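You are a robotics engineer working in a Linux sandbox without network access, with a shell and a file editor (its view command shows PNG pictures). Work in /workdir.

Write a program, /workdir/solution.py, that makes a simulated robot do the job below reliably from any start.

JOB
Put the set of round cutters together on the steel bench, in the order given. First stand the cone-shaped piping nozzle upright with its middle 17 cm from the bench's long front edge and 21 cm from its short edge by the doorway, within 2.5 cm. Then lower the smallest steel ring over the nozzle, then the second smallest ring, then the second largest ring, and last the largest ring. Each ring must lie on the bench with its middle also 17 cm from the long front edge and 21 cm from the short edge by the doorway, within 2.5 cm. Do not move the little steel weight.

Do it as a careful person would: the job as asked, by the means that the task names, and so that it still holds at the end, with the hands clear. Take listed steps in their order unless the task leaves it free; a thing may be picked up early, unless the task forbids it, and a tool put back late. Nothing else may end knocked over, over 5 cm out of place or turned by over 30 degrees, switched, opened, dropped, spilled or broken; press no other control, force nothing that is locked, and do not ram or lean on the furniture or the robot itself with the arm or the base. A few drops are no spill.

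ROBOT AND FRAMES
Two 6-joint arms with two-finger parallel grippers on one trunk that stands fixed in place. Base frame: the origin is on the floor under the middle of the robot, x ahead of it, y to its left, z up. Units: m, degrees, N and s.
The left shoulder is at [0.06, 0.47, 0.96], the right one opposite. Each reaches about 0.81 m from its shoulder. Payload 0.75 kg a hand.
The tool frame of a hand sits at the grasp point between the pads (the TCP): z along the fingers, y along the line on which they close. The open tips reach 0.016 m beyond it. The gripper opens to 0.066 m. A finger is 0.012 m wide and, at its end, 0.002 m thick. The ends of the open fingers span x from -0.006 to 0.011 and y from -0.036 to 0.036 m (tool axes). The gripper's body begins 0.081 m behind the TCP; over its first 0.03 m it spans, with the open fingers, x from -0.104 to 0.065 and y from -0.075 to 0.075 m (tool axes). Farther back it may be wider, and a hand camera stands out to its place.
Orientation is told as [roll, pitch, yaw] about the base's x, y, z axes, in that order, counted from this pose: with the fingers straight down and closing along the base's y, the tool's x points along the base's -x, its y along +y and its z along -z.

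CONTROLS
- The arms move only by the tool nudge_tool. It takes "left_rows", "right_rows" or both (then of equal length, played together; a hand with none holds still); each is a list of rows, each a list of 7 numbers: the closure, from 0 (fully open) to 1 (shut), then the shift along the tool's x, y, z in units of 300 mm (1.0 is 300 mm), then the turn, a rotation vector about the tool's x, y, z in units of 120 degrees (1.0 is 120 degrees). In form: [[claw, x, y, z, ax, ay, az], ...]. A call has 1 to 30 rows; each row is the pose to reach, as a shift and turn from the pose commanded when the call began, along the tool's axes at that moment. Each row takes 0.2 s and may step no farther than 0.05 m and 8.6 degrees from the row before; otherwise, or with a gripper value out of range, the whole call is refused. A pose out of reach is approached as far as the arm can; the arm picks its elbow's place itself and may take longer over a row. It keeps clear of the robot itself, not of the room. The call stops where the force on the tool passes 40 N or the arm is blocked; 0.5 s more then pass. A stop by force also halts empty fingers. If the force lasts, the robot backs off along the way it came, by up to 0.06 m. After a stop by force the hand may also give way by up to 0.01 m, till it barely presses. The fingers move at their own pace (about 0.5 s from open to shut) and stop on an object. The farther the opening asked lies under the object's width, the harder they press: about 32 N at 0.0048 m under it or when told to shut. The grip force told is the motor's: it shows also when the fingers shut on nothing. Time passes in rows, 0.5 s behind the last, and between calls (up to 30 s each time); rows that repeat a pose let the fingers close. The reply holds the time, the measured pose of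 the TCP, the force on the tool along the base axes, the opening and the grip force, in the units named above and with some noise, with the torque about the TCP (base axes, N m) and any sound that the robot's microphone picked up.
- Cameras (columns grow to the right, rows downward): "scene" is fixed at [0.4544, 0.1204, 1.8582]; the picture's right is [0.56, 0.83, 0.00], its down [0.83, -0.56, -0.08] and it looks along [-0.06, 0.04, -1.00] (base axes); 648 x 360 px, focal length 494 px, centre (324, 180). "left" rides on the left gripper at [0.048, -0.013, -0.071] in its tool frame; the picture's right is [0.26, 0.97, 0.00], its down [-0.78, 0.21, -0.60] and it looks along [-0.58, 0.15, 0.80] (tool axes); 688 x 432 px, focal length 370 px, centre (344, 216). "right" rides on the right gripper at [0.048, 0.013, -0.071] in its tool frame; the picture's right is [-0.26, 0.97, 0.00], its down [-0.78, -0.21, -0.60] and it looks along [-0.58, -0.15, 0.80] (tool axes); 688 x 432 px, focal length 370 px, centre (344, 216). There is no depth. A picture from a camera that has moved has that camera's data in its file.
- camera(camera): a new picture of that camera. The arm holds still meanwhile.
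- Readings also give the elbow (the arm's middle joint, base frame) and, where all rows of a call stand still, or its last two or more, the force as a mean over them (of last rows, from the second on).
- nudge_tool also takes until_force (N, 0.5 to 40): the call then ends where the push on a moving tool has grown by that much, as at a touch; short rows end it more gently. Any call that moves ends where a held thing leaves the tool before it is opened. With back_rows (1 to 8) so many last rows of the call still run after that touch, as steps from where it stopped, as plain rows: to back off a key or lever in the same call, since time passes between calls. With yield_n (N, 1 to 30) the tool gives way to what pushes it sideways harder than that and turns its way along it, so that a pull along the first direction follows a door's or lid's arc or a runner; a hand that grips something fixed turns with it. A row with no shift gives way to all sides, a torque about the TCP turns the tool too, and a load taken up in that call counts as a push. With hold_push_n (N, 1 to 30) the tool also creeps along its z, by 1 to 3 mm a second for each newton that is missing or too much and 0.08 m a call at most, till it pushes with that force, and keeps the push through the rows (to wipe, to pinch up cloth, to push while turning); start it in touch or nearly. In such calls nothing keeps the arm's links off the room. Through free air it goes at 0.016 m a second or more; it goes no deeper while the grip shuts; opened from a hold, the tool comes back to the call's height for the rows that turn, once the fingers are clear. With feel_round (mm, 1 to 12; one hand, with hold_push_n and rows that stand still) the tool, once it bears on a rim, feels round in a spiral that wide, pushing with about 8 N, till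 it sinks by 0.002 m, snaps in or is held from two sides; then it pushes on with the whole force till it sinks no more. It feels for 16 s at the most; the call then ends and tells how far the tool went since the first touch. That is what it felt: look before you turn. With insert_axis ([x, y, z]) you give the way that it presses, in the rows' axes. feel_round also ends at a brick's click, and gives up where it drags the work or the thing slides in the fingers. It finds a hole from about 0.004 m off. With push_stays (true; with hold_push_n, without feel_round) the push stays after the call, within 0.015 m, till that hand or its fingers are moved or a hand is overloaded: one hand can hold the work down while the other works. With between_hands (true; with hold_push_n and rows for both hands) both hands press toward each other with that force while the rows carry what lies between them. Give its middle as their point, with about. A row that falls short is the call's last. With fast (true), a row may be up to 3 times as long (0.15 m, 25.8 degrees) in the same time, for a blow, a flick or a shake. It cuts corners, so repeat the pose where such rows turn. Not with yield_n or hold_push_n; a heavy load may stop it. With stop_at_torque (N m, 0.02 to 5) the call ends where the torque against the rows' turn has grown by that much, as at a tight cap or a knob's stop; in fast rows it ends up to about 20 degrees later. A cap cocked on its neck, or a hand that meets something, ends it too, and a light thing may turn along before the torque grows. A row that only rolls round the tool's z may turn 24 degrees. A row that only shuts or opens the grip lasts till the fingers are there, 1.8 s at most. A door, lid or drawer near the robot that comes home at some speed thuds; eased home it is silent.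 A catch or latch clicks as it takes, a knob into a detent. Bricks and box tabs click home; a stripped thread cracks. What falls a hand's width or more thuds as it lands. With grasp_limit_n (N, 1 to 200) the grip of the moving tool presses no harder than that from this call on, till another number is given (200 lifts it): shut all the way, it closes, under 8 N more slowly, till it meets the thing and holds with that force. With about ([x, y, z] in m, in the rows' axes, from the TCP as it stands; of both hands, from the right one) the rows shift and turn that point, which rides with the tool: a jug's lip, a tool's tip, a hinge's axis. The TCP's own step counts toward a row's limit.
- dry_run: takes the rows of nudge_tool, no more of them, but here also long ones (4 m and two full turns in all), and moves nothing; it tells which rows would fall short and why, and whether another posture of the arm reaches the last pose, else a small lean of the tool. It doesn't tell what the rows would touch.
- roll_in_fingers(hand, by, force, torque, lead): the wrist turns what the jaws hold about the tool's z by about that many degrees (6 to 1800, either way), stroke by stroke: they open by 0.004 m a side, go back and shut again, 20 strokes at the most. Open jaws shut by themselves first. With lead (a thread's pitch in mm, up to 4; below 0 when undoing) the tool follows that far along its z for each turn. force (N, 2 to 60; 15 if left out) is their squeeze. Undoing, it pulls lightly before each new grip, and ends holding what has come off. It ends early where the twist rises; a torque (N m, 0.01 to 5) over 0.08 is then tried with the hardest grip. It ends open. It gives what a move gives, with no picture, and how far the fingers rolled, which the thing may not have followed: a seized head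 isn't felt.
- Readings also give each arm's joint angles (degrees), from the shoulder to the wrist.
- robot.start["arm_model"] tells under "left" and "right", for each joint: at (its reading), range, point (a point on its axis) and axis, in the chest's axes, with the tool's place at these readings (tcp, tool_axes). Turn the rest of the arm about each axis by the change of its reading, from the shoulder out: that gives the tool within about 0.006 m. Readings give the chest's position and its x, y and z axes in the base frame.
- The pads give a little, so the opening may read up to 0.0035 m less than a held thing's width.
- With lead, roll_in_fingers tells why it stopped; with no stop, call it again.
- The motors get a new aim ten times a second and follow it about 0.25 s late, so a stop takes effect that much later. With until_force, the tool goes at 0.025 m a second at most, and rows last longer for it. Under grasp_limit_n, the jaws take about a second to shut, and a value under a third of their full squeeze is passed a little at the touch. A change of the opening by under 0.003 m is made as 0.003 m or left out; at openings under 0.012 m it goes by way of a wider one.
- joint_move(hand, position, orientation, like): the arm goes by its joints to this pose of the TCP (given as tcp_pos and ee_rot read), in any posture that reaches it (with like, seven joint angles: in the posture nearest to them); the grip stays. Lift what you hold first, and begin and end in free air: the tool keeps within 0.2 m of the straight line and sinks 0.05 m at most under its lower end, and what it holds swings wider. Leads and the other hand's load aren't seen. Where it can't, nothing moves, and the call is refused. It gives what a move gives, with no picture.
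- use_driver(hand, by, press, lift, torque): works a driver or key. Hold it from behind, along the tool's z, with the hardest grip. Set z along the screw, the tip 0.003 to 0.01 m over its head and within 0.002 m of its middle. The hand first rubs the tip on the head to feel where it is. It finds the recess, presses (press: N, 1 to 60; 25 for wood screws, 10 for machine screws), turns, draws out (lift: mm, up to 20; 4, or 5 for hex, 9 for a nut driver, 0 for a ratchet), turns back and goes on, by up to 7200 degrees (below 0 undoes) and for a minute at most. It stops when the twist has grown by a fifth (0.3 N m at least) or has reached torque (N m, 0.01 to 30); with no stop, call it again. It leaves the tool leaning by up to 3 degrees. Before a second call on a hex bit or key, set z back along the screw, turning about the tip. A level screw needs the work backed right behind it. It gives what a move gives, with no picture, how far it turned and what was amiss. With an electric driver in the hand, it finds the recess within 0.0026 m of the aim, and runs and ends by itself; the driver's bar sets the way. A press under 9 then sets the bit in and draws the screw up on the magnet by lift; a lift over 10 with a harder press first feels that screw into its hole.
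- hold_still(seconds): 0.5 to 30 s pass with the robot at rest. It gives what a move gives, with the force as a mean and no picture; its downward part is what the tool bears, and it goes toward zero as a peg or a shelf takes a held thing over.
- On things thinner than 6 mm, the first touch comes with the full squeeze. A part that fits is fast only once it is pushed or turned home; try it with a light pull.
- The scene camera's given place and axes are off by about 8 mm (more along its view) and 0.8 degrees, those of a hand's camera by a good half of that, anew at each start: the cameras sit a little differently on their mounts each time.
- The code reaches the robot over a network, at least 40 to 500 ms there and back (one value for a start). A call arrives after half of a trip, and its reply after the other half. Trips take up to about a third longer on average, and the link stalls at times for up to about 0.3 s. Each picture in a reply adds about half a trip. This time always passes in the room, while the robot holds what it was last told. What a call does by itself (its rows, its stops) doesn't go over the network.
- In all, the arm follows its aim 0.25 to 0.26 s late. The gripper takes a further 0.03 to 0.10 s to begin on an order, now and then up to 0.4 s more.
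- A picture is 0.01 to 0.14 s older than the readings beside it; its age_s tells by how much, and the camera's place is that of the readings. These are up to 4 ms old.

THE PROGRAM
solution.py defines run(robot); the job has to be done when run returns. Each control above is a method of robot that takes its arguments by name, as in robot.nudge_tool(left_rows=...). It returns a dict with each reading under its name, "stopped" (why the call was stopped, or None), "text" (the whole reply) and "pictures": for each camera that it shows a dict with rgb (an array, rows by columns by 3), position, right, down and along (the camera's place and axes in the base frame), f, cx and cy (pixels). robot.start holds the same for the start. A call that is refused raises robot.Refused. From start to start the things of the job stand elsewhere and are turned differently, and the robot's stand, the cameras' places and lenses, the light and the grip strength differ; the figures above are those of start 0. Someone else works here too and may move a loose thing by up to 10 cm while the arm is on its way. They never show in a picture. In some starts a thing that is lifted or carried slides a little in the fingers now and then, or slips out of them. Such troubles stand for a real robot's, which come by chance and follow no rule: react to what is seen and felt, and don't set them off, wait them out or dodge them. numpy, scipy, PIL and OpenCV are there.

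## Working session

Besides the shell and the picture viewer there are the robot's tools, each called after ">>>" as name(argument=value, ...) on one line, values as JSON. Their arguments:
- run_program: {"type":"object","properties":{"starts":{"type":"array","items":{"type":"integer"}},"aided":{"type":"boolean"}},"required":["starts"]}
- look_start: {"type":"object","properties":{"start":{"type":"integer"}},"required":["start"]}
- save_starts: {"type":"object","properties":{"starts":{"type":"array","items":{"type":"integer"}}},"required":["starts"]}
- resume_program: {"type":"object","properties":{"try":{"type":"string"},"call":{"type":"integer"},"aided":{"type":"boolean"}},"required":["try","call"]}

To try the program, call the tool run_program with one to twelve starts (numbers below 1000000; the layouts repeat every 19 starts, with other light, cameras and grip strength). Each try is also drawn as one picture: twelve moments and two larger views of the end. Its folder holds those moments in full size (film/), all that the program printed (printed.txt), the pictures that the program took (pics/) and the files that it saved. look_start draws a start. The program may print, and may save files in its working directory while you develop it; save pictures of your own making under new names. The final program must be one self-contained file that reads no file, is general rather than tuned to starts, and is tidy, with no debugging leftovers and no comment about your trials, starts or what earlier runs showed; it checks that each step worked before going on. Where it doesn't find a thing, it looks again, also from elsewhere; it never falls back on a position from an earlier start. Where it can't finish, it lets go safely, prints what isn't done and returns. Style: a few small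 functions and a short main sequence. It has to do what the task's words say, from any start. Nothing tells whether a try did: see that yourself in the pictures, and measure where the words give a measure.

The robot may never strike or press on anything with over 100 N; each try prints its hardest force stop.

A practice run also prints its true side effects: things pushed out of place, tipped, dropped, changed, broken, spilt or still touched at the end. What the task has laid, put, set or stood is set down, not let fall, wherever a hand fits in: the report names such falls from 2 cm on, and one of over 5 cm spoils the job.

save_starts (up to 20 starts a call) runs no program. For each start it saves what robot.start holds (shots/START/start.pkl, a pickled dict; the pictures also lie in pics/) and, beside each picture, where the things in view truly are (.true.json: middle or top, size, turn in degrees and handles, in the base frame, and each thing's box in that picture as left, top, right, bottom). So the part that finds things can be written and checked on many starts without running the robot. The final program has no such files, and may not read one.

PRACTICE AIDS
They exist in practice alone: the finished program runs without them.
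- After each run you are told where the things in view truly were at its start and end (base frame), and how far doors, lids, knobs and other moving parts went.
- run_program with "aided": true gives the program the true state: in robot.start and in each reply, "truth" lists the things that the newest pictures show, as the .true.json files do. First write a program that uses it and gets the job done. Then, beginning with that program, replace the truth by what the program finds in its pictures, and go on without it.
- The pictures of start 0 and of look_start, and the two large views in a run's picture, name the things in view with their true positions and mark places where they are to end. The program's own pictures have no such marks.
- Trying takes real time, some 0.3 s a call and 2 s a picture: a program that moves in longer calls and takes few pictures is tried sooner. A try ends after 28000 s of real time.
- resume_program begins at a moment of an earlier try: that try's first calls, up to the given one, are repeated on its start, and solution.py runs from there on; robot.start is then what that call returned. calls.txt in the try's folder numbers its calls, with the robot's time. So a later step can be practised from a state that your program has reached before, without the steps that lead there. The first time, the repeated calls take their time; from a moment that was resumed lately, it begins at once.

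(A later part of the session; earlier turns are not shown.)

>>> run_program(starts=[107,108,109,110,111,112,113,114,115,116,117,118], aided=false)

```text
start 107: the program ran to its end; ended at 400 s after 175 calls; force stops 0; side effects: none; picture: runs/053_start107/film.png
truly, at the start (base frame, m): star piping nozzle middle [0.525, 0.229, 0.921], turned -152.0 degrees; pastry ring middle [0.607, 0.177, 0.915], turned -43.0 degrees; pastry ring middle [0.409, 0.146, 0.915], turned 66.0 degrees; pastry ring middle [0.489, 0.035, 0.915], turned -45.0 degrees; pastry ring middle [0.4, 0.031, 0.915], turned -45.0 degrees; bench scraper middle [0.607, 0.003, 0.911], turned -55.0 degrees
truly, at the end (base frame, m): star piping nozzle middle [0.478, 0.174, 0.921], turned -146.0 degrees; pastry ring middle [0.478, 0.172, 0.915], turned -20.0 degrees; pastry ring middle [0.479, 0.172, 0.915], turned 53.0 degrees; pastry ring middle [0.478, 0.172, 0.915], turned -26.0 degrees; pastry ring middle [0.48, 0.173, 0.915], turned -26.0 degrees
Done.

start 108: the program ran to its end; ended at 342 s after 167 calls; force stops 0; side effects: none; picture: runs/053_start108/film.png
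truly, at the start (base frame, m): star piping nozzle middle [0.468, -0.152, 0.921], turned -109.0 degrees; main bench top [0.97, -0.5, 0.9], turned -90.0 degrees; pastry ring middle [0.483, -0.268, 0.915], turned -27.0 degrees; pastry ring middle [0.338, -0.189, 0.915], turned -106.0 degrees; pastry ring middle [0.32, -0.291, 0.915], turned -90.0 degrees; pastry ring middle [0.255, -0.231, 0.915], turned -90.0 degrees; bench scraper middle [0.381, -0.397, 0.911], turned -100.0 degrees; dome bonbon mould middle [0.39, -0.601, 0.912], turned -180.0 degrees; mixing bowl middle [0.59, -0.451, 0.938], turned -180.0 degrees; turner middle [0.48, -0.832, 1.266], turned 90.0 degrees; rubber spatula middle [0.457, -0.75, 0.906], turned -176.0 degrees
truly, at the end (base frame, m): star piping nozzle middle [0.411, -0.265, 0.921], turned -109.0 degrees; pastry ring middle [0.411, -0.264, 0.915], turned 32.0 degrees; pastry ring middle [0.411, -0.263, 0.915], turned -106.0 degrees; pastry ring middle [0.412, -0.264, 0.915], turned -92.0 degrees; pastry ring middle [0.412, -0.262, 0.915], turned -90.0 degrees; bench scraper middle [0.381, -0.397, 0.911], turned -100.0 degrees; dome bonbon mould middle [0.39, -0.601, 0.912], turned -180.0 degrees; mixing bowl middle [0.59, -0.451, 0.938], turned -180.0 degrees; rubber spatula middle [0.457, -0.75, 0.906], turned -176.0 degrees
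Done.

start 109: the program ran to its end; ended at 1186 s after 270 calls; force stops 0; side effects: nozzle tipped; picture: runs/053_start109/film.png
truly, at the start (base frame, m): star piping nozzle middle [0.693, 0.102, 0.921], turned 112.0 degrees; pastry ring middle [0.662, -0.124, 0.915], turned -73.0 degrees; pastry ring middle [0.437, -0.015, 0.915], turned -164.0 degrees; pastry ring middle [0.42, -0.11, 0.915], turned -90.0 degrees; pastry ring middle [0.33, -0.067, 0.915], turned 5.0 degrees; bench scraper middle [0.481, -0.216, 0.911], turned -100.0 degrees; dome bonbon mould middle [0.49, -0.42, 0.912], turned -180.0 degrees; mixing bowl middle [0.69, -0.27, 0.938], turned -180.0 degrees
truly, at the end (base frame, m): star piping nozzle middle [0.39, 0.085, 0.907], turned -23.0 degrees; main bench top [1.07, -0.25, 0.9], turned -90.0 degrees; pastry ring middle [0.662, -0.124, 0.915], turned -73.0 degrees; pastry ring middle [0.44, -0.017, 0.915], turned -166.0 degrees; pastry ring middle [0.42, -0.11, 0.915], turned -90.0 degrees; pastry ring middle [0.33, -0.067, 0.915], turned 5.0 degrees; dome bonbon mould middle [0.49, -0.42, 0.912], turned -180.0 degrees; bench scraper middle [0.481, -0.216, 0.911], turned -100.0 degrees; rubber spatula middle [0.557, -0.569, 0.906], turned -176.0 degrees; turner middle [0.58, -0.582, 1.266], turned 90.0 degrees
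Trouble: the left arm stopped in row 7 (left hand): the held thing left the tool; the commanded pose is now the measured one
Trouble: the nozzle is out of reach
Trouble: the nozzle is out of reach
Trouble: the nozzle is out of reach
Trouble: the nozzle is out of reach
Trouble: the nozzle is out of reach
Trouble: the nozzle is not where it seemed to be
Trouble: the nozzle is out of reach
Trouble: the left arm stopped in row 28 (left hand): the held thing left the tool; the commanded pose is now the measured one
Trouble: the fingers did not get the nozzle
Trouble: the right arm fell short
Trouble: the nozzle is out of reach
Trouble: the nozzle is not where it seemed to be
Trouble: the nozzle is not where it seemed to be
Trouble: the nozzle is out of reach
Trouble: the nozzle is not where it seemed to be
Trouble: the nozzle is not where it seemed to be
Trouble: the fingers did not get the nozzle
Trouble: the nozzle is no longer where it was
Trouble: the nozzle is not where it seemed to be
Trouble: the nozzle is not where it seemed to be
Trouble: the nozzle is out of reach
Trouble: the nozzle is not where it seemed to be
Trouble: the nozzle is not where it seemed to be
Trouble: the nozzle is not where it seemed to be
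Trouble: the nozzle is not where it seemed to be
Not done. Not seen in place: nozzle, 44 mm ring, 54 mm ring, 64 mm ring, 74 mm ring.

start 110: the program ran to its end; ended at 416 s after 192 calls; force stops 0; side effects: none; picture: runs/053_start110/film.png
truly, at the start (base frame, m): star piping nozzle middle [0.407, 0.465, 0.921], turned -124.0 degrees; pastry ring middle [0.586, 0.428, 0.915], turned -63.0 degrees; pastry ring middle [0.464, 0.17, 0.915], turned 0.0 degrees; pastry ring middle [0.584, 0.17, 0.915], turned 0.0 degrees; pastry ring middle [0.524, 0.105, 0.915], turned 0.0 degrees; test weight middle [0.514, 0.5, 0.913], turned 0.0 degrees; mixing bowl middle [0.744, 0.44, 0.938], turned -90.0 degrees; bench scraper middle [0.69, 0.231, 0.911], turned -10.0 degrees; chocolate jug middle [0.721, 0.641, 0.955], turned 81.0 degrees
truly, at the end (base frame, m): star piping nozzle middle [0.477, 0.265, 0.921], turned -123.0 degrees; pastry ring middle [0.481, 0.263, 0.915], turned -54.0 degrees; pastry ring middle [0.482, 0.263, 0.915], turned -34.0 degrees; pastry ring middle [0.483, 0.261, 0.915], turned 38.0 degrees; pastry ring middle [0.483, 0.261, 0.915], turned 15.0 degrees; test weight middle [0.514, 0.5, 0.913], turned 0.0 degrees
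Done.

start 111: the program ran to its end; ended at 520 s after 224 calls; force stops 0; side effects: none; picture: runs/053_start111/film.png
truly, at the start (base frame, m): star piping nozzle middle [0.54, 0.332, 0.921], turned -115.0 degrees; main bench top [1.11, 0.403, 0.9], turned -45.0 degrees; pastry ring middle [0.635, 0.242, 0.915], turned 17.0 degrees; pastry ring middle [0.414, 0.202, 0.915], turned -129.0 degrees; pastry ring middle [0.496, 0.098, 0.915], turned -45.0 degrees; pastry ring middle [0.408, 0.094, 0.915], turned -45.0 degrees; test weight middle [0.68, 0.38, 0.913], turned -45.0 degrees
truly, at the end (base frame, m): star piping nozzle middle [0.565, 0.173, 0.921], turned -125.0 degrees; main bench top [1.11, 0.403, 0.9], turned -45.0 degrees; pastry ring middle [0.565, 0.172, 0.915], turned 8.0 degrees; pastry ring middle [0.566, 0.172, 0.915], turned -129.0 degrees; pastry ring middle [0.566, 0.17, 0.915], turned -22.0 degrees; pastry ring middle [0.567, 0.172, 0.915], turned -22.0 degrees
Done.

start 112: the program ran to its end; ended at 582 s after 243 calls; force stops 0; side effects: none; picture: runs/053_start112/film.png
truly, at the start (base frame, m): star piping nozzle middle [0.499, 0.256, 0.921], turned -15.0 degrees; pastry ring middle [0.63, 0.264, 0.915], turned -166.0 degrees; pastry ring middle [0.402, 0.134, 0.915], turned -15.0 degrees; pastry ring middle [0.465, 0.059, 0.915], turned -45.0 degrees; pastry ring middle [0.373, 0.029, 0.915], turned 149.0 degrees; test weight middle [0.648, 0.342, 0.913], turned -45.0 degrees; bench scraper middle [0.582, 0.027, 0.911], turned -55.0 degrees
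truly, at the end (base frame, m): star piping nozzle middle [0.521, 0.132, 0.921], turned -13.0 degrees; pastry ring middle [0.526, 0.134, 0.915], turned 168.0 degrees; pastry ring middle [0.525, 0.133, 0.915], turned -32.0 degrees; pastry ring middle [0.524, 0.134, 0.915], turned -30.0 degrees; pastry ring middle [0.524, 0.135, 0.915], turned 160.0 degrees
Trouble: the left arm stopped in row 7 (left hand): the held thing left the tool; the commanded pose is now the measured one
Trouble: the left arm stopped in row 5 (left hand): the held thing left the tool; the commanded pose is now the measured one
Done.

start 113: the program ran to its end; ended at 457 s after 226 calls; force stops 0; side effects: none; picture: runs/053_start113/film.png
truly, at the start (base frame, m): star piping nozzle middle [0.588, 0.322, 0.921], turned -35.0 degrees; main bench top [1.11, 0.403, 0.9], turned -45.0 degrees; pastry ring middle [0.651, 0.235, 0.915], turned -70.0 degrees; pastry ring middle [0.434, 0.157, 0.915], turned 158.0 degrees; pastry ring middle [0.508, 0.055, 0.915], turned -45.0 degrees; pastry ring middle [0.419, 0.052, 0.915], turned -45.0 degrees; bench scraper middle [0.626, 0.023, 0.911], turned -55.0 degrees
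truly, at the end (base frame, m): star piping nozzle middle [0.554, 0.167, 0.921], turned -49.0 degrees; main bench top [1.11, 0.403, 0.9], turned -45.0 degrees; pastry ring middle [0.554, 0.167, 0.915], turned -81.0 degrees; pastry ring middle [0.556, 0.167, 0.915], turned 172.0 degrees; pastry ring middle [0.557, 0.168, 0.915], turned -42.0 degrees; pastry ring middle [0.557, 0.167, 0.915], turned -7.0 degrees
Done.

start 114: the program ran to its end; ended at 404 s after 191 calls; force stops 0; side effects: none; picture: runs/053_start114/film.png
truly, at the start (base frame, m): star piping nozzle middle [0.546, 0.296, 0.921], turned -176.0 degrees; main bench top [1.039, 0.403, 0.9], turned -45.0 degrees; pastry ring middle [0.654, 0.233, 0.915], turned 44.0 degrees; pastry ring middle [0.431, 0.106, 0.915], turned -43.0 degrees; pastry ring middle [0.494, 0.052, 0.915], turned 42.0 degrees; pastry ring middle [0.398, 0.033, 0.915], turned -45.0 degrees; bench scraper middle [0.604, 0.005, 0.911], turned -55.0 degrees
truly, at the end (base frame, m): star piping nozzle middle [0.483, 0.169, 0.921], turned -176.0 degrees; main bench top [1.039, 0.403, 0.9], turned -45.0 degrees; pastry ring middle [0.483, 0.169, 0.915], turned 10.0 degrees; pastry ring middle [0.483, 0.168, 0.915], turned -12.0 degrees; pastry ring middle [0.483, 0.168, 0.915], turned 49.0 degrees; pastry ring middle [0.482, 0.169, 0.915], turned -28.0 degrees
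Done.

start 115: the program ran to its end; ended at 442 s after 216 calls; force stops 0; side effects: pastry ring was let fall 2 cm into its place; picture: runs/053_start115/film.png
truly, at the start (base frame, m): star piping nozzle middle [0.513, 0.316, 0.921], turned -28.0 degrees; pastry ring middle [0.554, 0.179, 0.915], turned -152.0 degrees; pastry ring middle [0.383, 0.171, 0.915], turned -45.0 degrees; pastry ring middle [0.44, 0.086, 0.915], turned 116.0 degrees; pastry ring middle [0.361, 0.038, 0.915], turned 136.0 degrees; test weight middle [0.652, 0.369, 0.913], turned -45.0 degrees
truly, at the end (base frame, m): star piping nozzle middle [0.478, 0.17, 0.921], turned -29.0 degrees; pastry ring middle [0.482, 0.171, 0.915], turned -150.0 degrees; pastry ring middle [0.481, 0.17, 0.915], turned -50.0 degrees; pastry ring middle [0.48, 0.171, 0.915], turned 129.0 degrees; pastry ring middle [0.48, 0.171, 0.915], turned 146.0 degrees
Done.

start 116: the program ran to its end; ended at 483 s after 210 calls; force stops 0; side effects: none; picture: runs/053_start116/film.png
truly, at the start (base frame, m): star piping nozzle middle [0.601, 0.077, 0.921], turned -14.0 degrees; pastry ring middle [0.631, -0.129, 0.915], turned -40.0 degrees; pastry ring middle [0.37, -0.032, 0.915], turned -90.0 degrees; pastry ring middle [0.37, -0.152, 0.915], turned -90.0 degrees; pastry ring middle [0.305, -0.092, 0.915], turned -90.0 degrees; bench scraper middle [0.431, -0.258, 0.911], turned -100.0 degrees; dome bonbon mould middle [0.44, -0.462, 0.912], turned -180.0 degrees; mixing bowl middle [0.64, -0.312, 0.938], turned -180.0 degrees
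truly, at the end (base frame, m): star piping nozzle middle [0.467, -0.07, 0.921], turned -17.0 degrees; pastry ring middle [0.471, -0.069, 0.915], turned -81.0 degrees; pastry ring middle [0.471, -0.07, 0.915], turned -99.0 degrees; pastry ring middle [0.471, -0.07, 0.915], turned -52.0 degrees; pastry ring middle [0.47, -0.07, 0.915], turned -101.0 degrees; dome bonbon mould middle [0.44, -0.462, 0.912], turned -180.0 degrees; bench scraper middle [0.431, -0.258, 0.911], turned -100.0 degrees; rubber spatula middle [0.507, -0.611, 0.906], turned -176.0 degrees; turner middle [0.53, -0.632, 1.266], turned 90.0 degrees
Trouble: the nozzle is no longer where it was
Done.

start 117: the program ran to its end; ended at 413 s after 199 calls; force stops 0; side effects: none; picture: runs/053_start117/film.png
truly, at the start (base frame, m): star piping nozzle middle [0.513, 0.388, 0.921], turned 108.0 degrees; pastry ring middle [0.491, 0.152, 0.915], turned -164.0 degrees; pastry ring middle [0.379, 0.154, 0.915], turned 38.0 degrees; pastry ring middle [0.448, 0.076, 0.915], turned -45.0 degrees; pastry ring middle [0.349, 0.046, 0.915], turned 46.0 degrees; test weight middle [0.631, 0.359, 0.913], turned -45.0 degrees; bench scraper middle [0.566, 0.044, 0.911], turned -55.0 degrees
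truly, at the end (base frame, m): star piping nozzle middle [0.448, 0.2, 0.921], turned 87.0 degrees; pastry ring middle [0.449, 0.199, 0.915], turned 152.0 degrees; pastry ring middle [0.448, 0.2, 0.915], turned 33.0 degrees; pastry ring middle [0.446, 0.199, 0.915], turned -39.0 degrees; pastry ring middle [0.447, 0.199, 0.915], turned 40.0 degrees; test weight middle [0.631, 0.359, 0.913], turned -45.0 degrees
Trouble: the nozzle is no longer where it was
Done.

start 118: the program ran to its end; ended at 460 s after 213 calls; force stops 0; side effects: none; picture: runs/053_start118/film.png
truly, at the start (base frame, m): star piping nozzle middle [0.58, 0.024, 0.921], turned 97.0 degrees; pastry ring middle [0.633, -0.154, 0.915], turned -129.0 degrees; pastry ring middle [0.37, -0.057, 0.915], turned -90.0 degrees; pastry ring middle [0.37, -0.177, 0.915], turned -90.0 degrees; pastry ring middle [0.305, -0.117, 0.915], turned -90.0 degrees; bench scraper middle [0.431, -0.283, 0.911], turned -100.0 degrees; dome bonbon mould middle [0.44, -0.487, 0.912], turned -180.0 degrees; mixing bowl middle [0.64, -0.337, 0.938], turned -180.0 degrees; test weight middle [0.7, -0.107, 0.913], turned -90.0 degrees
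truly, at the end (base frame, m): star piping nozzle middle [0.463, -0.075, 0.921], turned 68.0 degrees; pastry ring middle [0.465, -0.074, 0.915], turned -160.0 degrees; pastry ring middle [0.465, -0.072, 0.915], turned -92.0 degrees; pastry ring middle [0.464, -0.074, 0.915], turned -55.0 degrees; pastry ring middle [0.465, -0.075, 0.915], turned -90.0 degrees; dome bonbon mould middle [0.44, -0.487, 0.912], turned -180.0 degrees; bench scraper middle [0.431, -0.283, 0.911], turned -100.0 degrees; rubber spatula middle [0.507, -0.636, 0.906], turned -176.0 degrees; turner middle [0.53, -0.632, 1.266], turned 90.0 degrees; mixing bowl middle [0.64, -0.337, 0.938], turned -180.0 degrees
Done.
```

```bash
cd /workdir; cat meas.py; cat <<E | python3 meas.py
107 0.478 0.174 0.478 0.172 0.479 0.172 0.478 0.172 0.48 0.173
108 0.411 -0.265 0.411 -0.264 0.411 -0.263 0.412 -0.264 0.412 -0.262
110 0.477 0.265 0.481 0.263 0.482 0.263 0.483 0.261 0.483 0.261
111 0.565 0.173 0.565 0.172 0.566 0.172 0.566 0.17 0.567 0.172
112 0.521 0.132 0.526 0.134 0.525 0.133 0.524 0.134 0.524 0.135
113 0.554 0.167 0.554 0.167 0.556 0.167 0.557 0.168 0.557 0.167
114 0.483 0.169 0.483 0.169 0.483 0.168 0.483 0.168 0.482 0.169
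115 0.478 0.17 0.482 0.171 0.481 0.17 0.48 0.171 0.48 0.171
116 0.467 -0.07 0.471 -0.069 0.471 -0.07 0.471 -0.07 0.47 -0.07
117 0.448 0.2 0.449 0.199 0.448 0.2 0.446 0.199 0.447 0.199
118 0.463 -0.075 0.465 -0.074 0.465 -0.072 0.464 -0.074 0.465 -0.075
E
cat runs/053_start109/calls.txt | cut -c1-150 | head -280
```

```text
import sys,re
from util import *
# usage: meas.py < pasted "start: x y x y ..." lines
for line in sys.stdin:
    s,*v=line.split(); s=int(s); v=np.array(v,float).reshape(-1,2)
    T,c,ex,ey=layout(s); g=(c+.17*ex+.21*ey)[:2]
    print(s,'goal',g.round(3),'mm off',(np.linalg.norm(v-g,axis=1)*1000).round().astype(int))
107 goal [0.481 0.169] mm off [5 4 3 4 4]
108 goal [ 0.41 -0.27] mm off [5 6 7 6 8]
110 goal [0.47 0.26] mm off [ 9 11 12 13 13]
111 goal [0.552 0.169] mm off [14 14 15 14 16]
112 goal [0.517 0.134] mm off [5 9 8 7 7]
113 goal [0.552 0.169] mm off [3 3 5 5 6]
114 goal [0.481 0.169] mm off [2 2 3 3 1]
115 goal [0.481 0.169] mm off [3 2 1 2 2]
116 goal [ 0.46 -0.07] mm off [ 7 11 11 11 10]
117 goal [0.446 0.204] mm off [5 6 5 5 5]
118 goal [ 0.46 -0.07] mm off [6 6 5 6 7]
1 2.8 s joint_move
2 4.6 s joint_move
3 4.9 s camera
4 33.7 s nudge_tool
5 34.0 s camera
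6 36.7 s nudge_tool
7 40.1 s nudge_tool
8 41.8 s nudge_tool
9 42.1 s camera
10 44.6 s nudge_tool
11 47.8 s nudge_tool
12 49.8 s nudge_tool
13 52.4 s nudge_tool
14 55.0 s nudge_tool
15 57.1 s nudge_tool
16 58.9 s nudge_tool
17 63.9 s nudge_tool
18 64.9 s joint_move
19 65.2 s camera
20 81.5 s nudge_tool
21 81.7 s camera
22 93.9 s nudge_tool
23 94.2 s camera
24 100.7 s camera
25 107.1 s camera
26 123.0 s nudge_tool
27 123.4 s camera
28 135.9 s nudge_tool
29 136.2 s camera
30 141.9 s camera
31 157.3 s nudge_tool
32 157.6 s camera
33 167.6 s nudge_tool
34 167.9 s camera
35 174.2 s nudge_tool
36 174.5 s camera
37 180.6 s camera
38 196.4 s nudge_tool
39 196.7 s camera
40 217.2 s nudge_tool
41 217.4 s camera
42 222.1 s nudge_tool
43 225.9 s nudge_tool
44 227.3 s nudge_tool
45 227.5 s camera
46 230.0 s nudge_tool
47 231.4 s nudge_tool
48 234.8 s nudge_tool
49 236.6 s nudge_tool
50 243.6 s nudge_tool
51 246.2 s nudge_tool
52 248.2 s nudge_tool
53 250.0 s nudge_tool
54 256.7 s nudge_tool
55 257.7 s joint_move
56 258.1 s camera
57 269.1 s nudge_tool
58 269.3 s camera
59 271.9 s nudge_tool
60 275.2 s nudge_tool
61 276.6 s nudge_tool
62 278.0 s nudge_tool
63 279.4 s nudge_tool
64 279.8 s camera
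65 282.4 s nudge_tool
66 283.8 s nudge_tool
67 285.1 s nudge_tool
68 288.5 s nudge_tool
69 290.4 s nudge_tool
70 294.6 s nudge_tool
71 294.9 s camera
72 297.6 s nudge_tool
73 299.0 s nudge_tool
74 300.5 s nudge_tool
75 301.9 s nudge_tool
76 303.5 s nudge_tool
77 305.2 s nudge_tool
78 307.3 s nudge_tool
79 309.1 s nudge_tool
80 314.3 s nudge_tool
81 314.6 s camera
82 320.1 s camera
83 331.2 s nudge_tool
84 331.5 s camera
85 354.6 s nudge_tool
86 356.0 s nudge_tool
87 356.3 s camera
88 360.1 s nudge_tool
89 363.1 s nudge_tool
90 364.4 s nudge_tool
91 364.7 s camera
92 367.1 s nudge_tool
93 368.5 s nudge_tool
94 369.9 s nudge_tool
95 371.3 s nudge_tool
96 375.5 s nudge_tool
97 377.2 s nudge_tool
98 379.2 s nudge_tool
99 381.1 s nudge_tool
100 388.0 s nudge_tool
101 390.2 s nudge_tool
102 390.5 s camera
103 411.5 s nudge_tool
104 411.7 s camera
105 415.5 s nudge_tool
106 418.9 s nudge_tool
107 420.3 s nudge_tool
108 421.7 s nudge_tool
109 423.1 s nudge_tool
110 424.5 s nudge_tool
111 424.8 s camera
112 427.2 s nudge_tool
113 428.8 s nudge_tool
114 430.9 s nudge_tool
115 432.7 s nudge_tool
116 437.8 s nudge_tool
117 438.8 s joint_move
118 439.1 s camera
119 445.2 s camera
120 466.2 s nudge_tool
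121 466.5 s camera
122 471.3 s nudge_tool
123 475.1 s nudge_tool
124 476.7 s nudge_tool
125 477.0 s camera
126 479.5 s nudge_tool
127 480.9 s nudge_tool
128 482.3 s nudge_tool
129 483.7 s nudge_tool
130 487.4 s nudge_tool
131 489.4 s nudge_tool
132 492.2 s nudge_tool
133 492.5 s camera
134 495.1 s nudge_tool
135 496.7 s nudge_tool
136 498.3 s nudge_tool
137 499.7 s nudge_tool
138 501.3 s nudge_tool
139 502.9 s nudge_tool
140 504.8 s nudge_tool
141 506.8 s nudge_tool
142 508.6 s nudge_tool
143 514.2 s nudge_tool
144 514.4 s camera
145 531.9 s nudge_tool
146 532.2 s camera
147 536.7 s nudge_tool
148 537.0 s camera
149 543.4 s nudge_tool
150 543.7 s camera
151 560.5 s nudge_tool
152 560.7 s camera
153 565.4 s nudge_tool
154 565.8 s camera
155 572.4 s nudge_tool
156 572.7 s camera
157 578.0 s camera
158 594.6 s nudge_tool
159 594.9 s camera
160 599.4 s nudge_tool
161 599.7 s camera
162 606.4 s nudge_tool
163 606.7 s camera
164 624.1 s nudge_tool
165 624.4 s camera
166 632.3 s nudge_tool
167 632.6 s camera
168 643.2 s nudge_tool
169 643.5 s camera
170 661.9 s nudge_tool
171 662.2 s camera
172 685.5 s nudge_tool
173 690.1 s nudge_tool
174 690.3 s camera
175 706.9 s nudge_tool
176 707.2 s camera
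177 710.9 s nudge_tool
178 713.6 s nudge_tool
179 715.2 s nudge_tool
180 715.5 s camera
181 718.0 s nudge_tool
182 719.4 s nudge_tool
183 720.7 s nudge_tool
184 724.1 s nudge_tool
185 725.9 s nudge_tool
186 732.7 s nudge_tool
187 733.7 s nudge_tool
188 733.9 s camera
189 736.3 s nudge_tool
190 737.9 s nudge_tool
191 739.5 s nudge_tool
192 741.1 s nudge_tool
193 742.7 s nudge_tool
194 744.3 s nudge_tool
195 746.5 s nudge_tool
196 748.5 s nudge_tool
197 750.7 s nudge_tool
198 756.9 s nudge_tool
199 757.3 s camera
200 769.3 s nudge_tool
201 769.6 s camera
202 777.0 s nudge_tool
203 777.3 s camera
204 788.0 s nudge_tool
205 788.2 s camera
206 792.7 s nudge_tool
207 795.5 s nudge_tool
208 796.9 s nudge_tool
209 797.2 s camera
210 799.7 s nudge_tool
211 803.5 s nudge_tool
212 805.3 s nudge_tool
213 807.3 s nudge_tool
214 809.1 s nudge_tool
215 814.5 s nudge_tool
216 814.8 s camera
217 828.9 s nudge_tool
218 829.2 s camera
219 850.1 s nudge_tool
220 855.3 s nudge_tool
221 855.6 s camera
222 860.7 s nudge_tool
223 863.8 s nudge_tool
224 865.4 s nudge_tool
225 865.7 s camera
226 868.7 s nudge_tool
227 870.7 s nudge_tool
228 873.0 s nudge_tool
229 878.4 s nudge_tool
230 878.6 s camera
231 899.2 s nudge_tool
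232 899.6 s camera
233 916.0 s nudge_tool
234 921.5 s nudge_tool
235 921.7 s camera
236 943.0 s nudge_tool
237 948.0 s nudge_tool
238 948.3 s camera
239 961.1 s nudge_tool
240 961.4 s camera
241 976.5 s nudge_tool
242 976.8 s camera
243 988.8 s nudge_tool
244 989.0 s camera
245 996.0 s camera
246 1019.7 s nudge_tool
247 1019.9 s camera
248 1035.4 s nudge_tool
249 1035.8 s camera
250 1051.8 s nudge_tool
251 1056.8 s nudge_tool
252 1057.1 s camera
253 1068.3 s nudge_tool
254 1068.5 s camera
255 1083.8 s nudge_tool
256 1084.1 s camera
257 1092.9 s nudge_tool
258 1093.2 s camera
259 1102.4 s nudge_tool
260 1102.7 s camera
261 1119.3 s nudge_tool
262 1119.7 s camera
263 1131.7 s nudge_tool
264 1132.0 s camera
265 1146.9 s nudge_tool
266 1147.2 s camera
267 1168.7 s nudge_tool
268 1173.8 s nudge_tool
269 1174.0 s camera
270 1185.9 s nudge_tool
```

View /workdir/runs/053_start109/film.png

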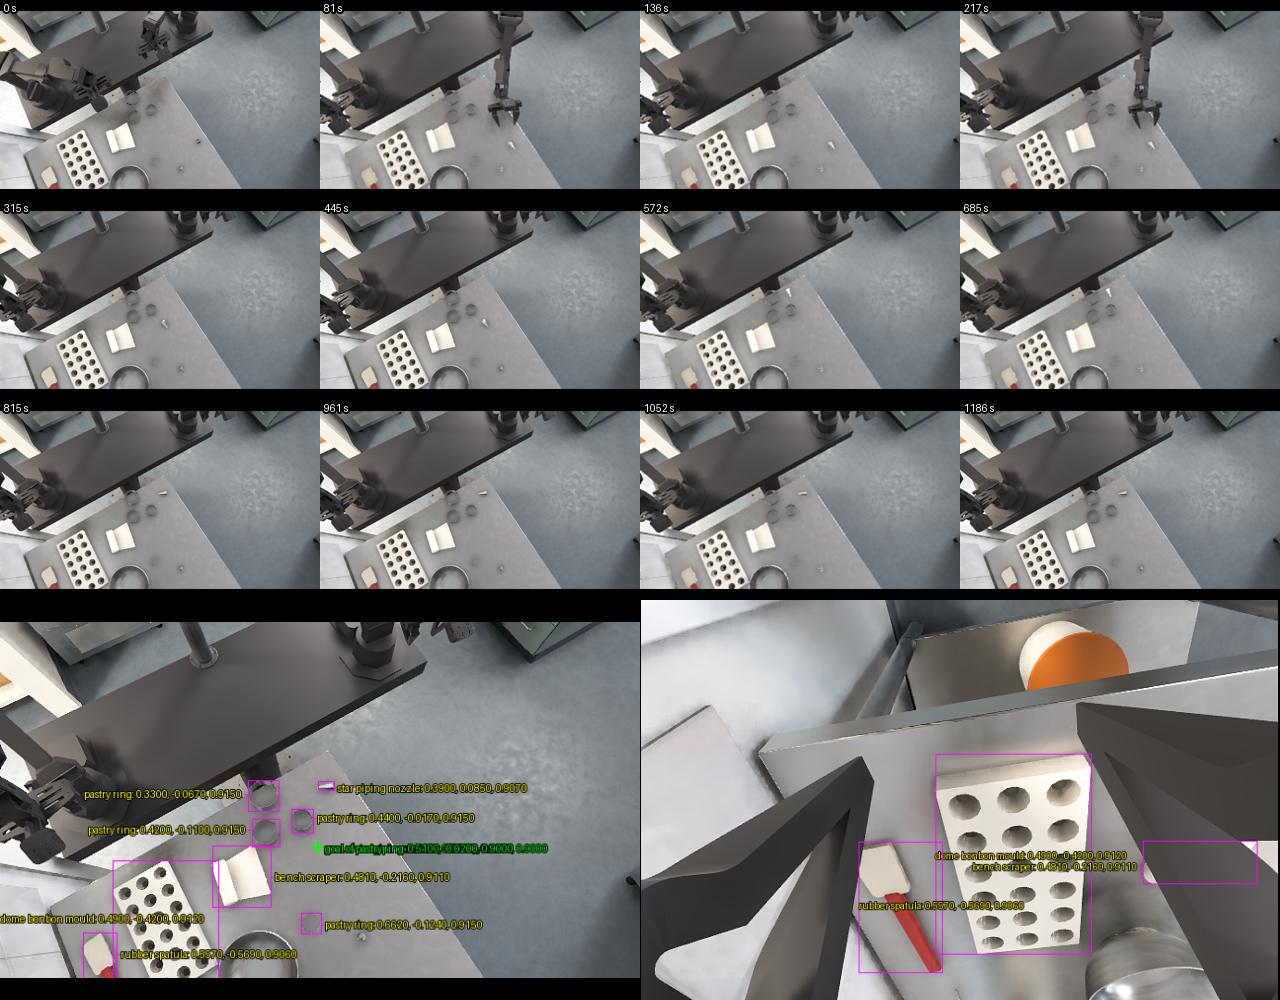

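```bash
cd /workdir; cat replay.py; cat mont.py; cat exp/debug.py; ls runs/053_start109 runs/053_start109/pics | head -150
```

```text
# usage: replay.py RUN [max pictures] [srcdir]: the program's decisions on the pictures of a recorded try
import sys,glob,os
from util import *
import util
RUN=sys.argv[1]; MAXP=int(sys.argv[2]) if len(sys.argv)>2 else 999; SRC=sys.argv[3] if len(sys.argv)>3 else 'src'
exec(''.join(open(f).read() for f in sorted(glob.glob(SRC+'/[a-f]_*.py'))))
ST=util.start(int(RUN.split('start')[1])); PICS=[f[:-4] for f in sorted(glob.glob(f'/workdir/runs/{RUN}/pics/*.png'))][3:][:MAXP]
FROM=int(os.environ.get('FROM',0)); FIRST=PICS[0]; PICS=[f for f in PICS if int(os.path.basename(f)[:3])>=FROM]
def cam(p): return Pose(p['position'],Rotation.from_matrix(np.array([p[k] for k in('right','down','along')],float).T).as_matrix())
class End(Exception): pass
def put(arm,pose=None,opening=None):
    r=arm.reading=dict(arm.reading)
    if pose is not None:
        r[arm.side+'_tcp_pos']=pose.place; r[arm.side+'_ee_rot']=Rotation.from_matrix(pose.axes@TOOL_DOWN).as_euler('xyz',degrees=True); arm.aim=pose
    if opening is not None: r[arm.side+'_opening']=opening
def nextpic(name):
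    if not PICS: raise End
    f=PICS.pop(0); print('  [',os.path.basename(f),']')
    if not f.endswith(name): print('DIVERGES: wanted',name); raise End
    return util.load(f)
def _mv(self,*poses,**k): put(self,self.twisted(poses[-1],-1))
def _grip(self,opening,**k):
    s=sys._getframe(1).f_locals.get('shape'); put(self,opening=opening or (0.001 if is_wide(s) else 0.018 if s is NOZZLE else 2*s.radius-.002))
def _park(self):
    place=self.shoulder*[1,.96,1]+[.18,0,.13]; put(self,Pose(place,hand_axes(self.heading(place),0)))
_lk=Arm.look
def _look0(self):
    p=self.robot.pic=nextpic(self.side); t0=Pose(ST[self.side+'_tcp_pos'],Rotation.from_euler('xyz',ST[self.side+'_ee_rot'],degrees=True).as_matrix()@TOOL_DOWN)
    put(self,cam(p)@cam(ST['pictures'][self.side]).inverse()@t0); return _lk(self)
Arm.move,Arm.grip,Arm.park,Arm.look=_mv,_grip,_park,_look0
Carry.touch_down=lambda self:None
exec(open('/workdir/exp/debug.py').read())
class Rb:
    start=ST; pic=None
    class Refused(Exception): pass
    def camera(s,camera): return dict(pictures={camera:nextpic('scene') if camera=='scene' else s.pic})
out=f'/workdir/runs/rep_{RUN}'; os.makedirs(out,exist_ok=True); os.chdir(out)
_R=Rb()
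_i=Arm.__init__
def _init(self,robot,side): _i(self,robot,side); self.robot=_R
Arm.__init__=_init
_print=lambda *a,**k: __builtins__.print(*a,**k) if k else None
if FROM:
    _ji=Job.__init__
    def _jinit(self,robot):
        _ji(self,robot); self.placed=ORDER[:int(os.environ['PLACED'])]; self.first_view=View(util.load(FIRST))
        for a in self.arms: a.park()
        for link in self.arms[0].links()+self.arms[1].links(): self.first_view.block(link,2)
        self.corner=find_corner(self.first_view)
        for a in self.arms: a.offset=np.array(eval(os.environ.get('OFF','0,0,0')))/1000; a.twist=np.radians(eval(os.environ.get('TW','0,0,0')))
    Job.__init__=_jinit
try: run(_R)
except End: pass
import sys,glob
from util import *
run=sys.argv[1]; ims=[]; cols=int(sys.argv[2])
for a in sys.argv[3:]:
    f=glob.glob(f'runs/{run}/pics/{int(a):03d}_*.png')[-1]; p=load(f[:-4]); im=p['rgb']
    if 'scene' in f:
        im=top(p,.25,.25+.432*1.2,-.42,-.42+.688*1.2,.915,.0012)[:432,:688]
    im=cv2.resize(im,(688,432)).copy(); cv2.putText(im,f.split('/')[-1][:-4],(5,20),0,.7,(255,255,0),2); ims.append(im)
while len(ims)%cols: ims.append(ims[0]*0)
save('pics/a.png',np.vstack([np.hstack(ims[i:i+cols]) for i in range(0,len(ims),cols)]))


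# ---- development only
import pickle, time, sys
np.set_printoptions(precision=1,suppress=True,linewidth=200)
_S=dict(joints=[],n=0,log=[],scene=[],t=time.time(),truth={},f=None)
_find,_send,_move,_look,_run,_survey,_plan=find,Arm.send,Arm.move,Arm.look,run,Job.survey,plan_move
_print=print
def _log(*a): _print(*a,file=_S['f'],flush=True)
def print(*a): _log(*a); _print(f"#{_S['n']}",*[str(x)[:150] for x in a])
def _nm(s): return getattr(s,'name',None) or 'Nest'+'+'.join(x.name[:2] for x,_ in getattr(s,'parts',[]))
def _by(k):
    f=sys._getframe(k)
    while f.f_code.co_name in('sight','sighting','<genexpr>','<listcomp>','settle','travel','views_of'): f=f.f_back
    return f.f_code.co_name
def _key(o): return 'r%d'%round(max(o['size'][:2])*1000) if o['name']=='pastry ring' else o['name']
def _err(a,pa,b,pb):
    T={_key(o):o for o in _S.get('last') or []}; A,B=T.get('r'+a.name[:2]),T.get('r'+b.name[:2])
    if not(A and B): return ''
    t=(np.array(A['centre'])-B['centre'])*1000
    return 'TRUE %s ERR %s tilt %.0f'%(t-[0,0,30],(a.middle(pa)-b.middle(pb))*1000-t,A['tilt'])
def find(view,shape,guess,doubt,tries=8):
    r=_find(view,shape,guess,doubt,tries)
    if hasattr(view,'n'):
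        g=guess.gap_to(r.pose); by=_by(2)
        if by[:4]!='seek' or r.score>.25: _log(f'   pic{view.n} {_nm(shape)} sup {r.support:.2f} share {r.share:.2f} d',g[:3]*1000,np.degrees(g[3:]),'lean %.0f'%lean(r.pose.axes),by)
        P=lambda p:(p.place,p.axes)
        _S['log'][view.n]['fits'].append(dict(shape=[(_nm(s),P(a)) for s,a in shape.parts] if isinstance(shape,Nest) else _nm(shape),guess=P(guess),doubt=doubt,pose=P(r.pose),support=r.support,share=r.share,score=r.score,screens=[(_nm(s),P(a)) for s,a in view.screens],by=by))
        if by=='follow_nest':
            h=view.screens[-1][1]; o=shape.parts[0][0] if isinstance(shape,Nest) else shape; _log('      foot',(h.place-r.pose.carry(UP*o.height))*1000,'askew %.1f'%lean(r.pose.axes.T@h.axes),_err(view.screens[-1][0],h,o,r.pose))
    return r
def _note(reading):
    for o in reading.get('truth') or []:
        _S['truth']['r%d'%round(max(o['size'][:2])*1000) if o['name']=='pastry ring' else o['name']]=o
def look(self):
    v=_S['view']=_look(self); v.n=len(_S['log'])
    _S['log'].append(dict(rgb=cv2.imencode('.jpg',v.rgb,[1,98])[1] if 0 else cv2.imencode('.png',v.rgb)[1],camera=(v.camera.place,v.camera.axes),f=v.focal,centre=v.centre,tool=(self.tool.place,self.tool.axes),opening=self.opening,side=self.side,fits=[],truth=_S.get('last'),call=_S['n']))
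    return v
def send(self,aims,**k):
    try: _send(self,aims,**k)
    except Trouble: _log('   STOP in',_by(3),self.reading['stopped'],self.read('wrist_force')); raise
    _note(self.reading)
def move(self,*poses,**k):
    q0=self.posture(self.told); o0=self.posture(self.aim)
    _move(self,*poses,**k); q=self.posture(self.told)
    _S['joints'].append(dict(side=self.side,q0=q0,o0=o0,q=q,o=self.posture(self.aim),w=self.posture(self.twisted(poses[-1],-1)),n=len(poses),by=sys._getframe(1).f_code.co_name,reach=apart(poses[-1].place,self.shoulder),claw=self.claw,F=self.read('wrist_force')))
    g=poses[-1].gap_to(self.tool); R=yawed(self.heading(poses[-1].place))
    _log(f" #{_S['n']} {self.side[0]} {_by(2)} z{(poses[-1].place[2]-BENCH_Z)*1000:.0f} err",g[:3]@R*1000,'%.1f'%np.degrees(np.linalg.norm(g[3:])),'F',(self.read('wrist_force')@R).round().astype(int),'o%.1f'%(self.opening*1000))
def _surv(self):
    s=_survey(self); _S['job']=self
    _log('SURVEY goal',s.goal[:2]*1000,'nest off',(s.nest-s.goal)[:2]*1000,{r.name[:2]:(p[:2]*1000).round().astype(int).tolist() for r,p in s.rings.items()},[(p[:2]*1000).round().astype(int).tolist() for p in s.small],'new',[(p[:2]*1000).round().astype(int).tolist() for p in s.new],'t',int(time.time()-_S['t']),'call',_S['n'])
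    return s
def plan_move(*a,**k):
    p=_plan(*a,**k)
    print('PLAN %s %s %+.0f/%d s%.1f%s'%(p.shape.name[:6],p.arm.side[0],p.tilt,p.side,p.strain,'' if p.nests else ' ASIDE')+(' lean %.0f>%.0f'%(lean(p.start.axes),lean(p.end.axes)) if lean(p.start.axes)>1 else ''))
    _log('   ',p.start.place*1000,p.end.place[:2]*1000,'offset',p.arm.offset*1000,'twist',np.degrees(p.arm.twist)); return p
_thread=Carry.thread
def thread(self,rim,found):
    n=len(_S['log']); r=_thread(self,rim,found); print('THREAD',self.shape.name[:2],r,(self.pose.place-rim.place)*1000)
    if is_wide(self.shape) and len(_S['log'])>n:
        v=_S['view']; tip=self.arm.tool.carry(Fingers.BLADE)[:,2].min(); v.screens=[(self.shape,self.pose)]
        try: s,p=next(iter(follow_nest(v,found,CLOSE).items())); again=(tip-p.place[2]-s.height)*1000
        except Trouble: again=np.nan
        _log('TIP %s tilt %+.0f by readings %.1f by picture %.1f  depth in ring %.1f'%(self.shape.name[:2],self.plan.tilt,(tip-rim.place[2])*1000,again,(self.pose.place[2]+.03-tip)*1000),r)
    return r
Carry.thread=thread
Arm.send,Arm.move,Arm.look,Job.survey=send,move,look,_surv
def run(robot):
    _S['f']=open('log.txt','w'); robot0=robot
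    class R:
        def __getattr__(self,k):
            a=getattr(robot0,k)
            if k not in('nudge_tool','camera','joint_move','hold_still'): return a
            def call(**kw):
                _S['n']+=1; r=a(**kw)
                if k=='camera':
                    _S['last']=r.get('truth'); _note(r)
                    if kw['camera']=='scene': _S['scene'].append(r['pictures']['scene'])
                if k=='joint_move': _log('   joint_move',kw['hand'],r['stopped'],r[kw['hand']+'_joint angles'])
                return r
            return call
    try: _run(R())
    finally:
        pickle.dump(_S['log'],open('data.pkl','wb')); pickle.dump(_S['joints'],open('joints.pkl','wb'));  print('real',int(time.time()-_S['t']),'pics',len(_S['log']))
runs/053_start109:
calls.txt
film
film.png
pics
printed.txt
solution.py

runs/053_start109/pics:
000_left.json
000_left.png
000_right.json
000_right.png
000_scene.json
000_scene.png
003_scene.json
003_scene.png
006_left.json
006_left.png
011_left.json
011_left.png
024_scene.json
024_scene.png
027_left.json
027_left.png
030_scene.json
030_scene.png
031_scene.json
031_scene.png
032_scene.json
032_scene.png
035_left.json
035_left.png
038_scene.json
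038_scene.png
039_scene.json
039_scene.png
042_right.json
042_right.png
045_right.json
045_right.png
047_scene.json
047_scene.png
048_scene.json
048_scene.png
051_left.json
051_left.png
054_left.json
054_left.png
058_left.json
058_left.png
072_scene.json
072_scene.png
074_right.json
074_right.png
081_right.json
081_right.png
089_right.json
089_right.png
100_scene.json
100_scene.png
101_scene.json
101_scene.png
103_right.json
103_right.png
107_right.json
107_right.png
111_right.json
111_right.png
123_scene.json
123_scene.png
126_right.json
126_right.png
133_right.json
133_right.png
141_scene.json
141_scene.png
142_scene.json
142_scene.png
144_right.json
144_right.png
149_right.json
149_right.png
157_right.json
157_right.png
169_scene.json
169_scene.png
171_right.json
171_right.png
173_right.json
173_right.png
176_scene.json
176_scene.png
178_right.json
178_right.png
180_right.json
180_right.png
183_scene.json
183_scene.png
184_scene.json
184_scene.png
186_left.json
186_left.png
188_left.json
188_left.png
190_scene.json
190_scene.png
192_right.json
192_right.png
194_right.json
194_right.png
197_scene.json
197_scene.png
199_right.json
199_right.png
203_left.json
203_left.png
205_left.json
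205_left.png
209_left.json
209_left.png
218_left.json
218_left.png
229_scene.json
229_scene.png
231_right.json
231_right.png
233_right.json
233_right.png
235_right.json
235_right.png
239_right.json
239_right.png
247_scene.json
247_scene.png
249_right.json
249_right.png
252_left.json
252_left.png
257_left.json
257_left.png
262_scene.json
262_scene.png
264_right.json
264_right.png
267_left.json
267_left.png
271_right.json
271_right.png
273_scene.json
```

>>> save_starts(starts=[109,112,115])

```text
shots/109: start.pkl, pics/000_scene.true.json, pics/000_right.true.json, pics/000_left.true.json
shots/112: start.pkl, pics/000_scene.true.json, pics/000_right.true.json, pics/000_left.true.json
shots/115: start.pkl, pics/000_scene.true.json, pics/000_right.true.json, pics/000_left.true.json
```

```bash
cd /workdir; export OMP_NUM_THREADS=1 OPENBLAS_NUM_THREADS=1; time timeout 560 python3 replay.py 053_start109 75 >/dev/null 2>rep.err; tail -3 rep.err; grep -v '^ #' runs/rep_053_start109/log.txt | cut -c1-190
```

```text
  [ 003_scene ]
SURVEY goal [505.4 -24.6] nest off [0. 0.] {'64': [416, -112], '54': [432, -18], '44': [656, -128], '74': [326, -70]} [[688, 96], [744, -42]] new [] t 14 call 1
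PLAN nozzle l +55/0 s11.2
    [688.  96. 900.] [505.4 -24.6] offset [0. 0. 0.] twist [0. 0. 0.]
  [ 006_left ]
   pic0 nozzle sup 0.80 share 1.00 d [ 0.8  3.5 -1.7] [  0.3   2.1 -31. ] lean 2 inspect
   pic0 nozzle sup 0.80 share 1.00 d [-0.1 -0.  -0. ] [ 0.2  0.4 -0.5] lean 3 is_false_nozzle
   pic0 weight sup 0.44 share 1.00 d [-0.7 -0.3 -0.2] [-1.   1.1 -0. ] lean 2 is_false_nozzle
  [ 011_left ]
   pic1 nozzle sup 0.76 share 1.00 d [ 1.5  1.7 -3. ] [-0.2 -0.1  1.2] lean 0 <lambda>
   pic1 nozzle sup 0.75 share 1.00 d [ 9.  -3.1 -6.9] [0.3 0.4 1.1] lean 0 <lambda>
   pic1 nozzle sup 0.76 share 1.00 d [ 1.5  1.7 -3. ] [-0.2 -0.1  1.2] lean 0 sight_again
  [ 024_scene ]
DIVERGES: wanted left
real 23 pics 2
real	0m25.916s
user	0m24.176s
sys	0m0.520s
```

```bash
cd /workdir; python3 mont.py 053_start109 3 6 11 27 35 42 45 51 54 58
```

```text
(no output)
```

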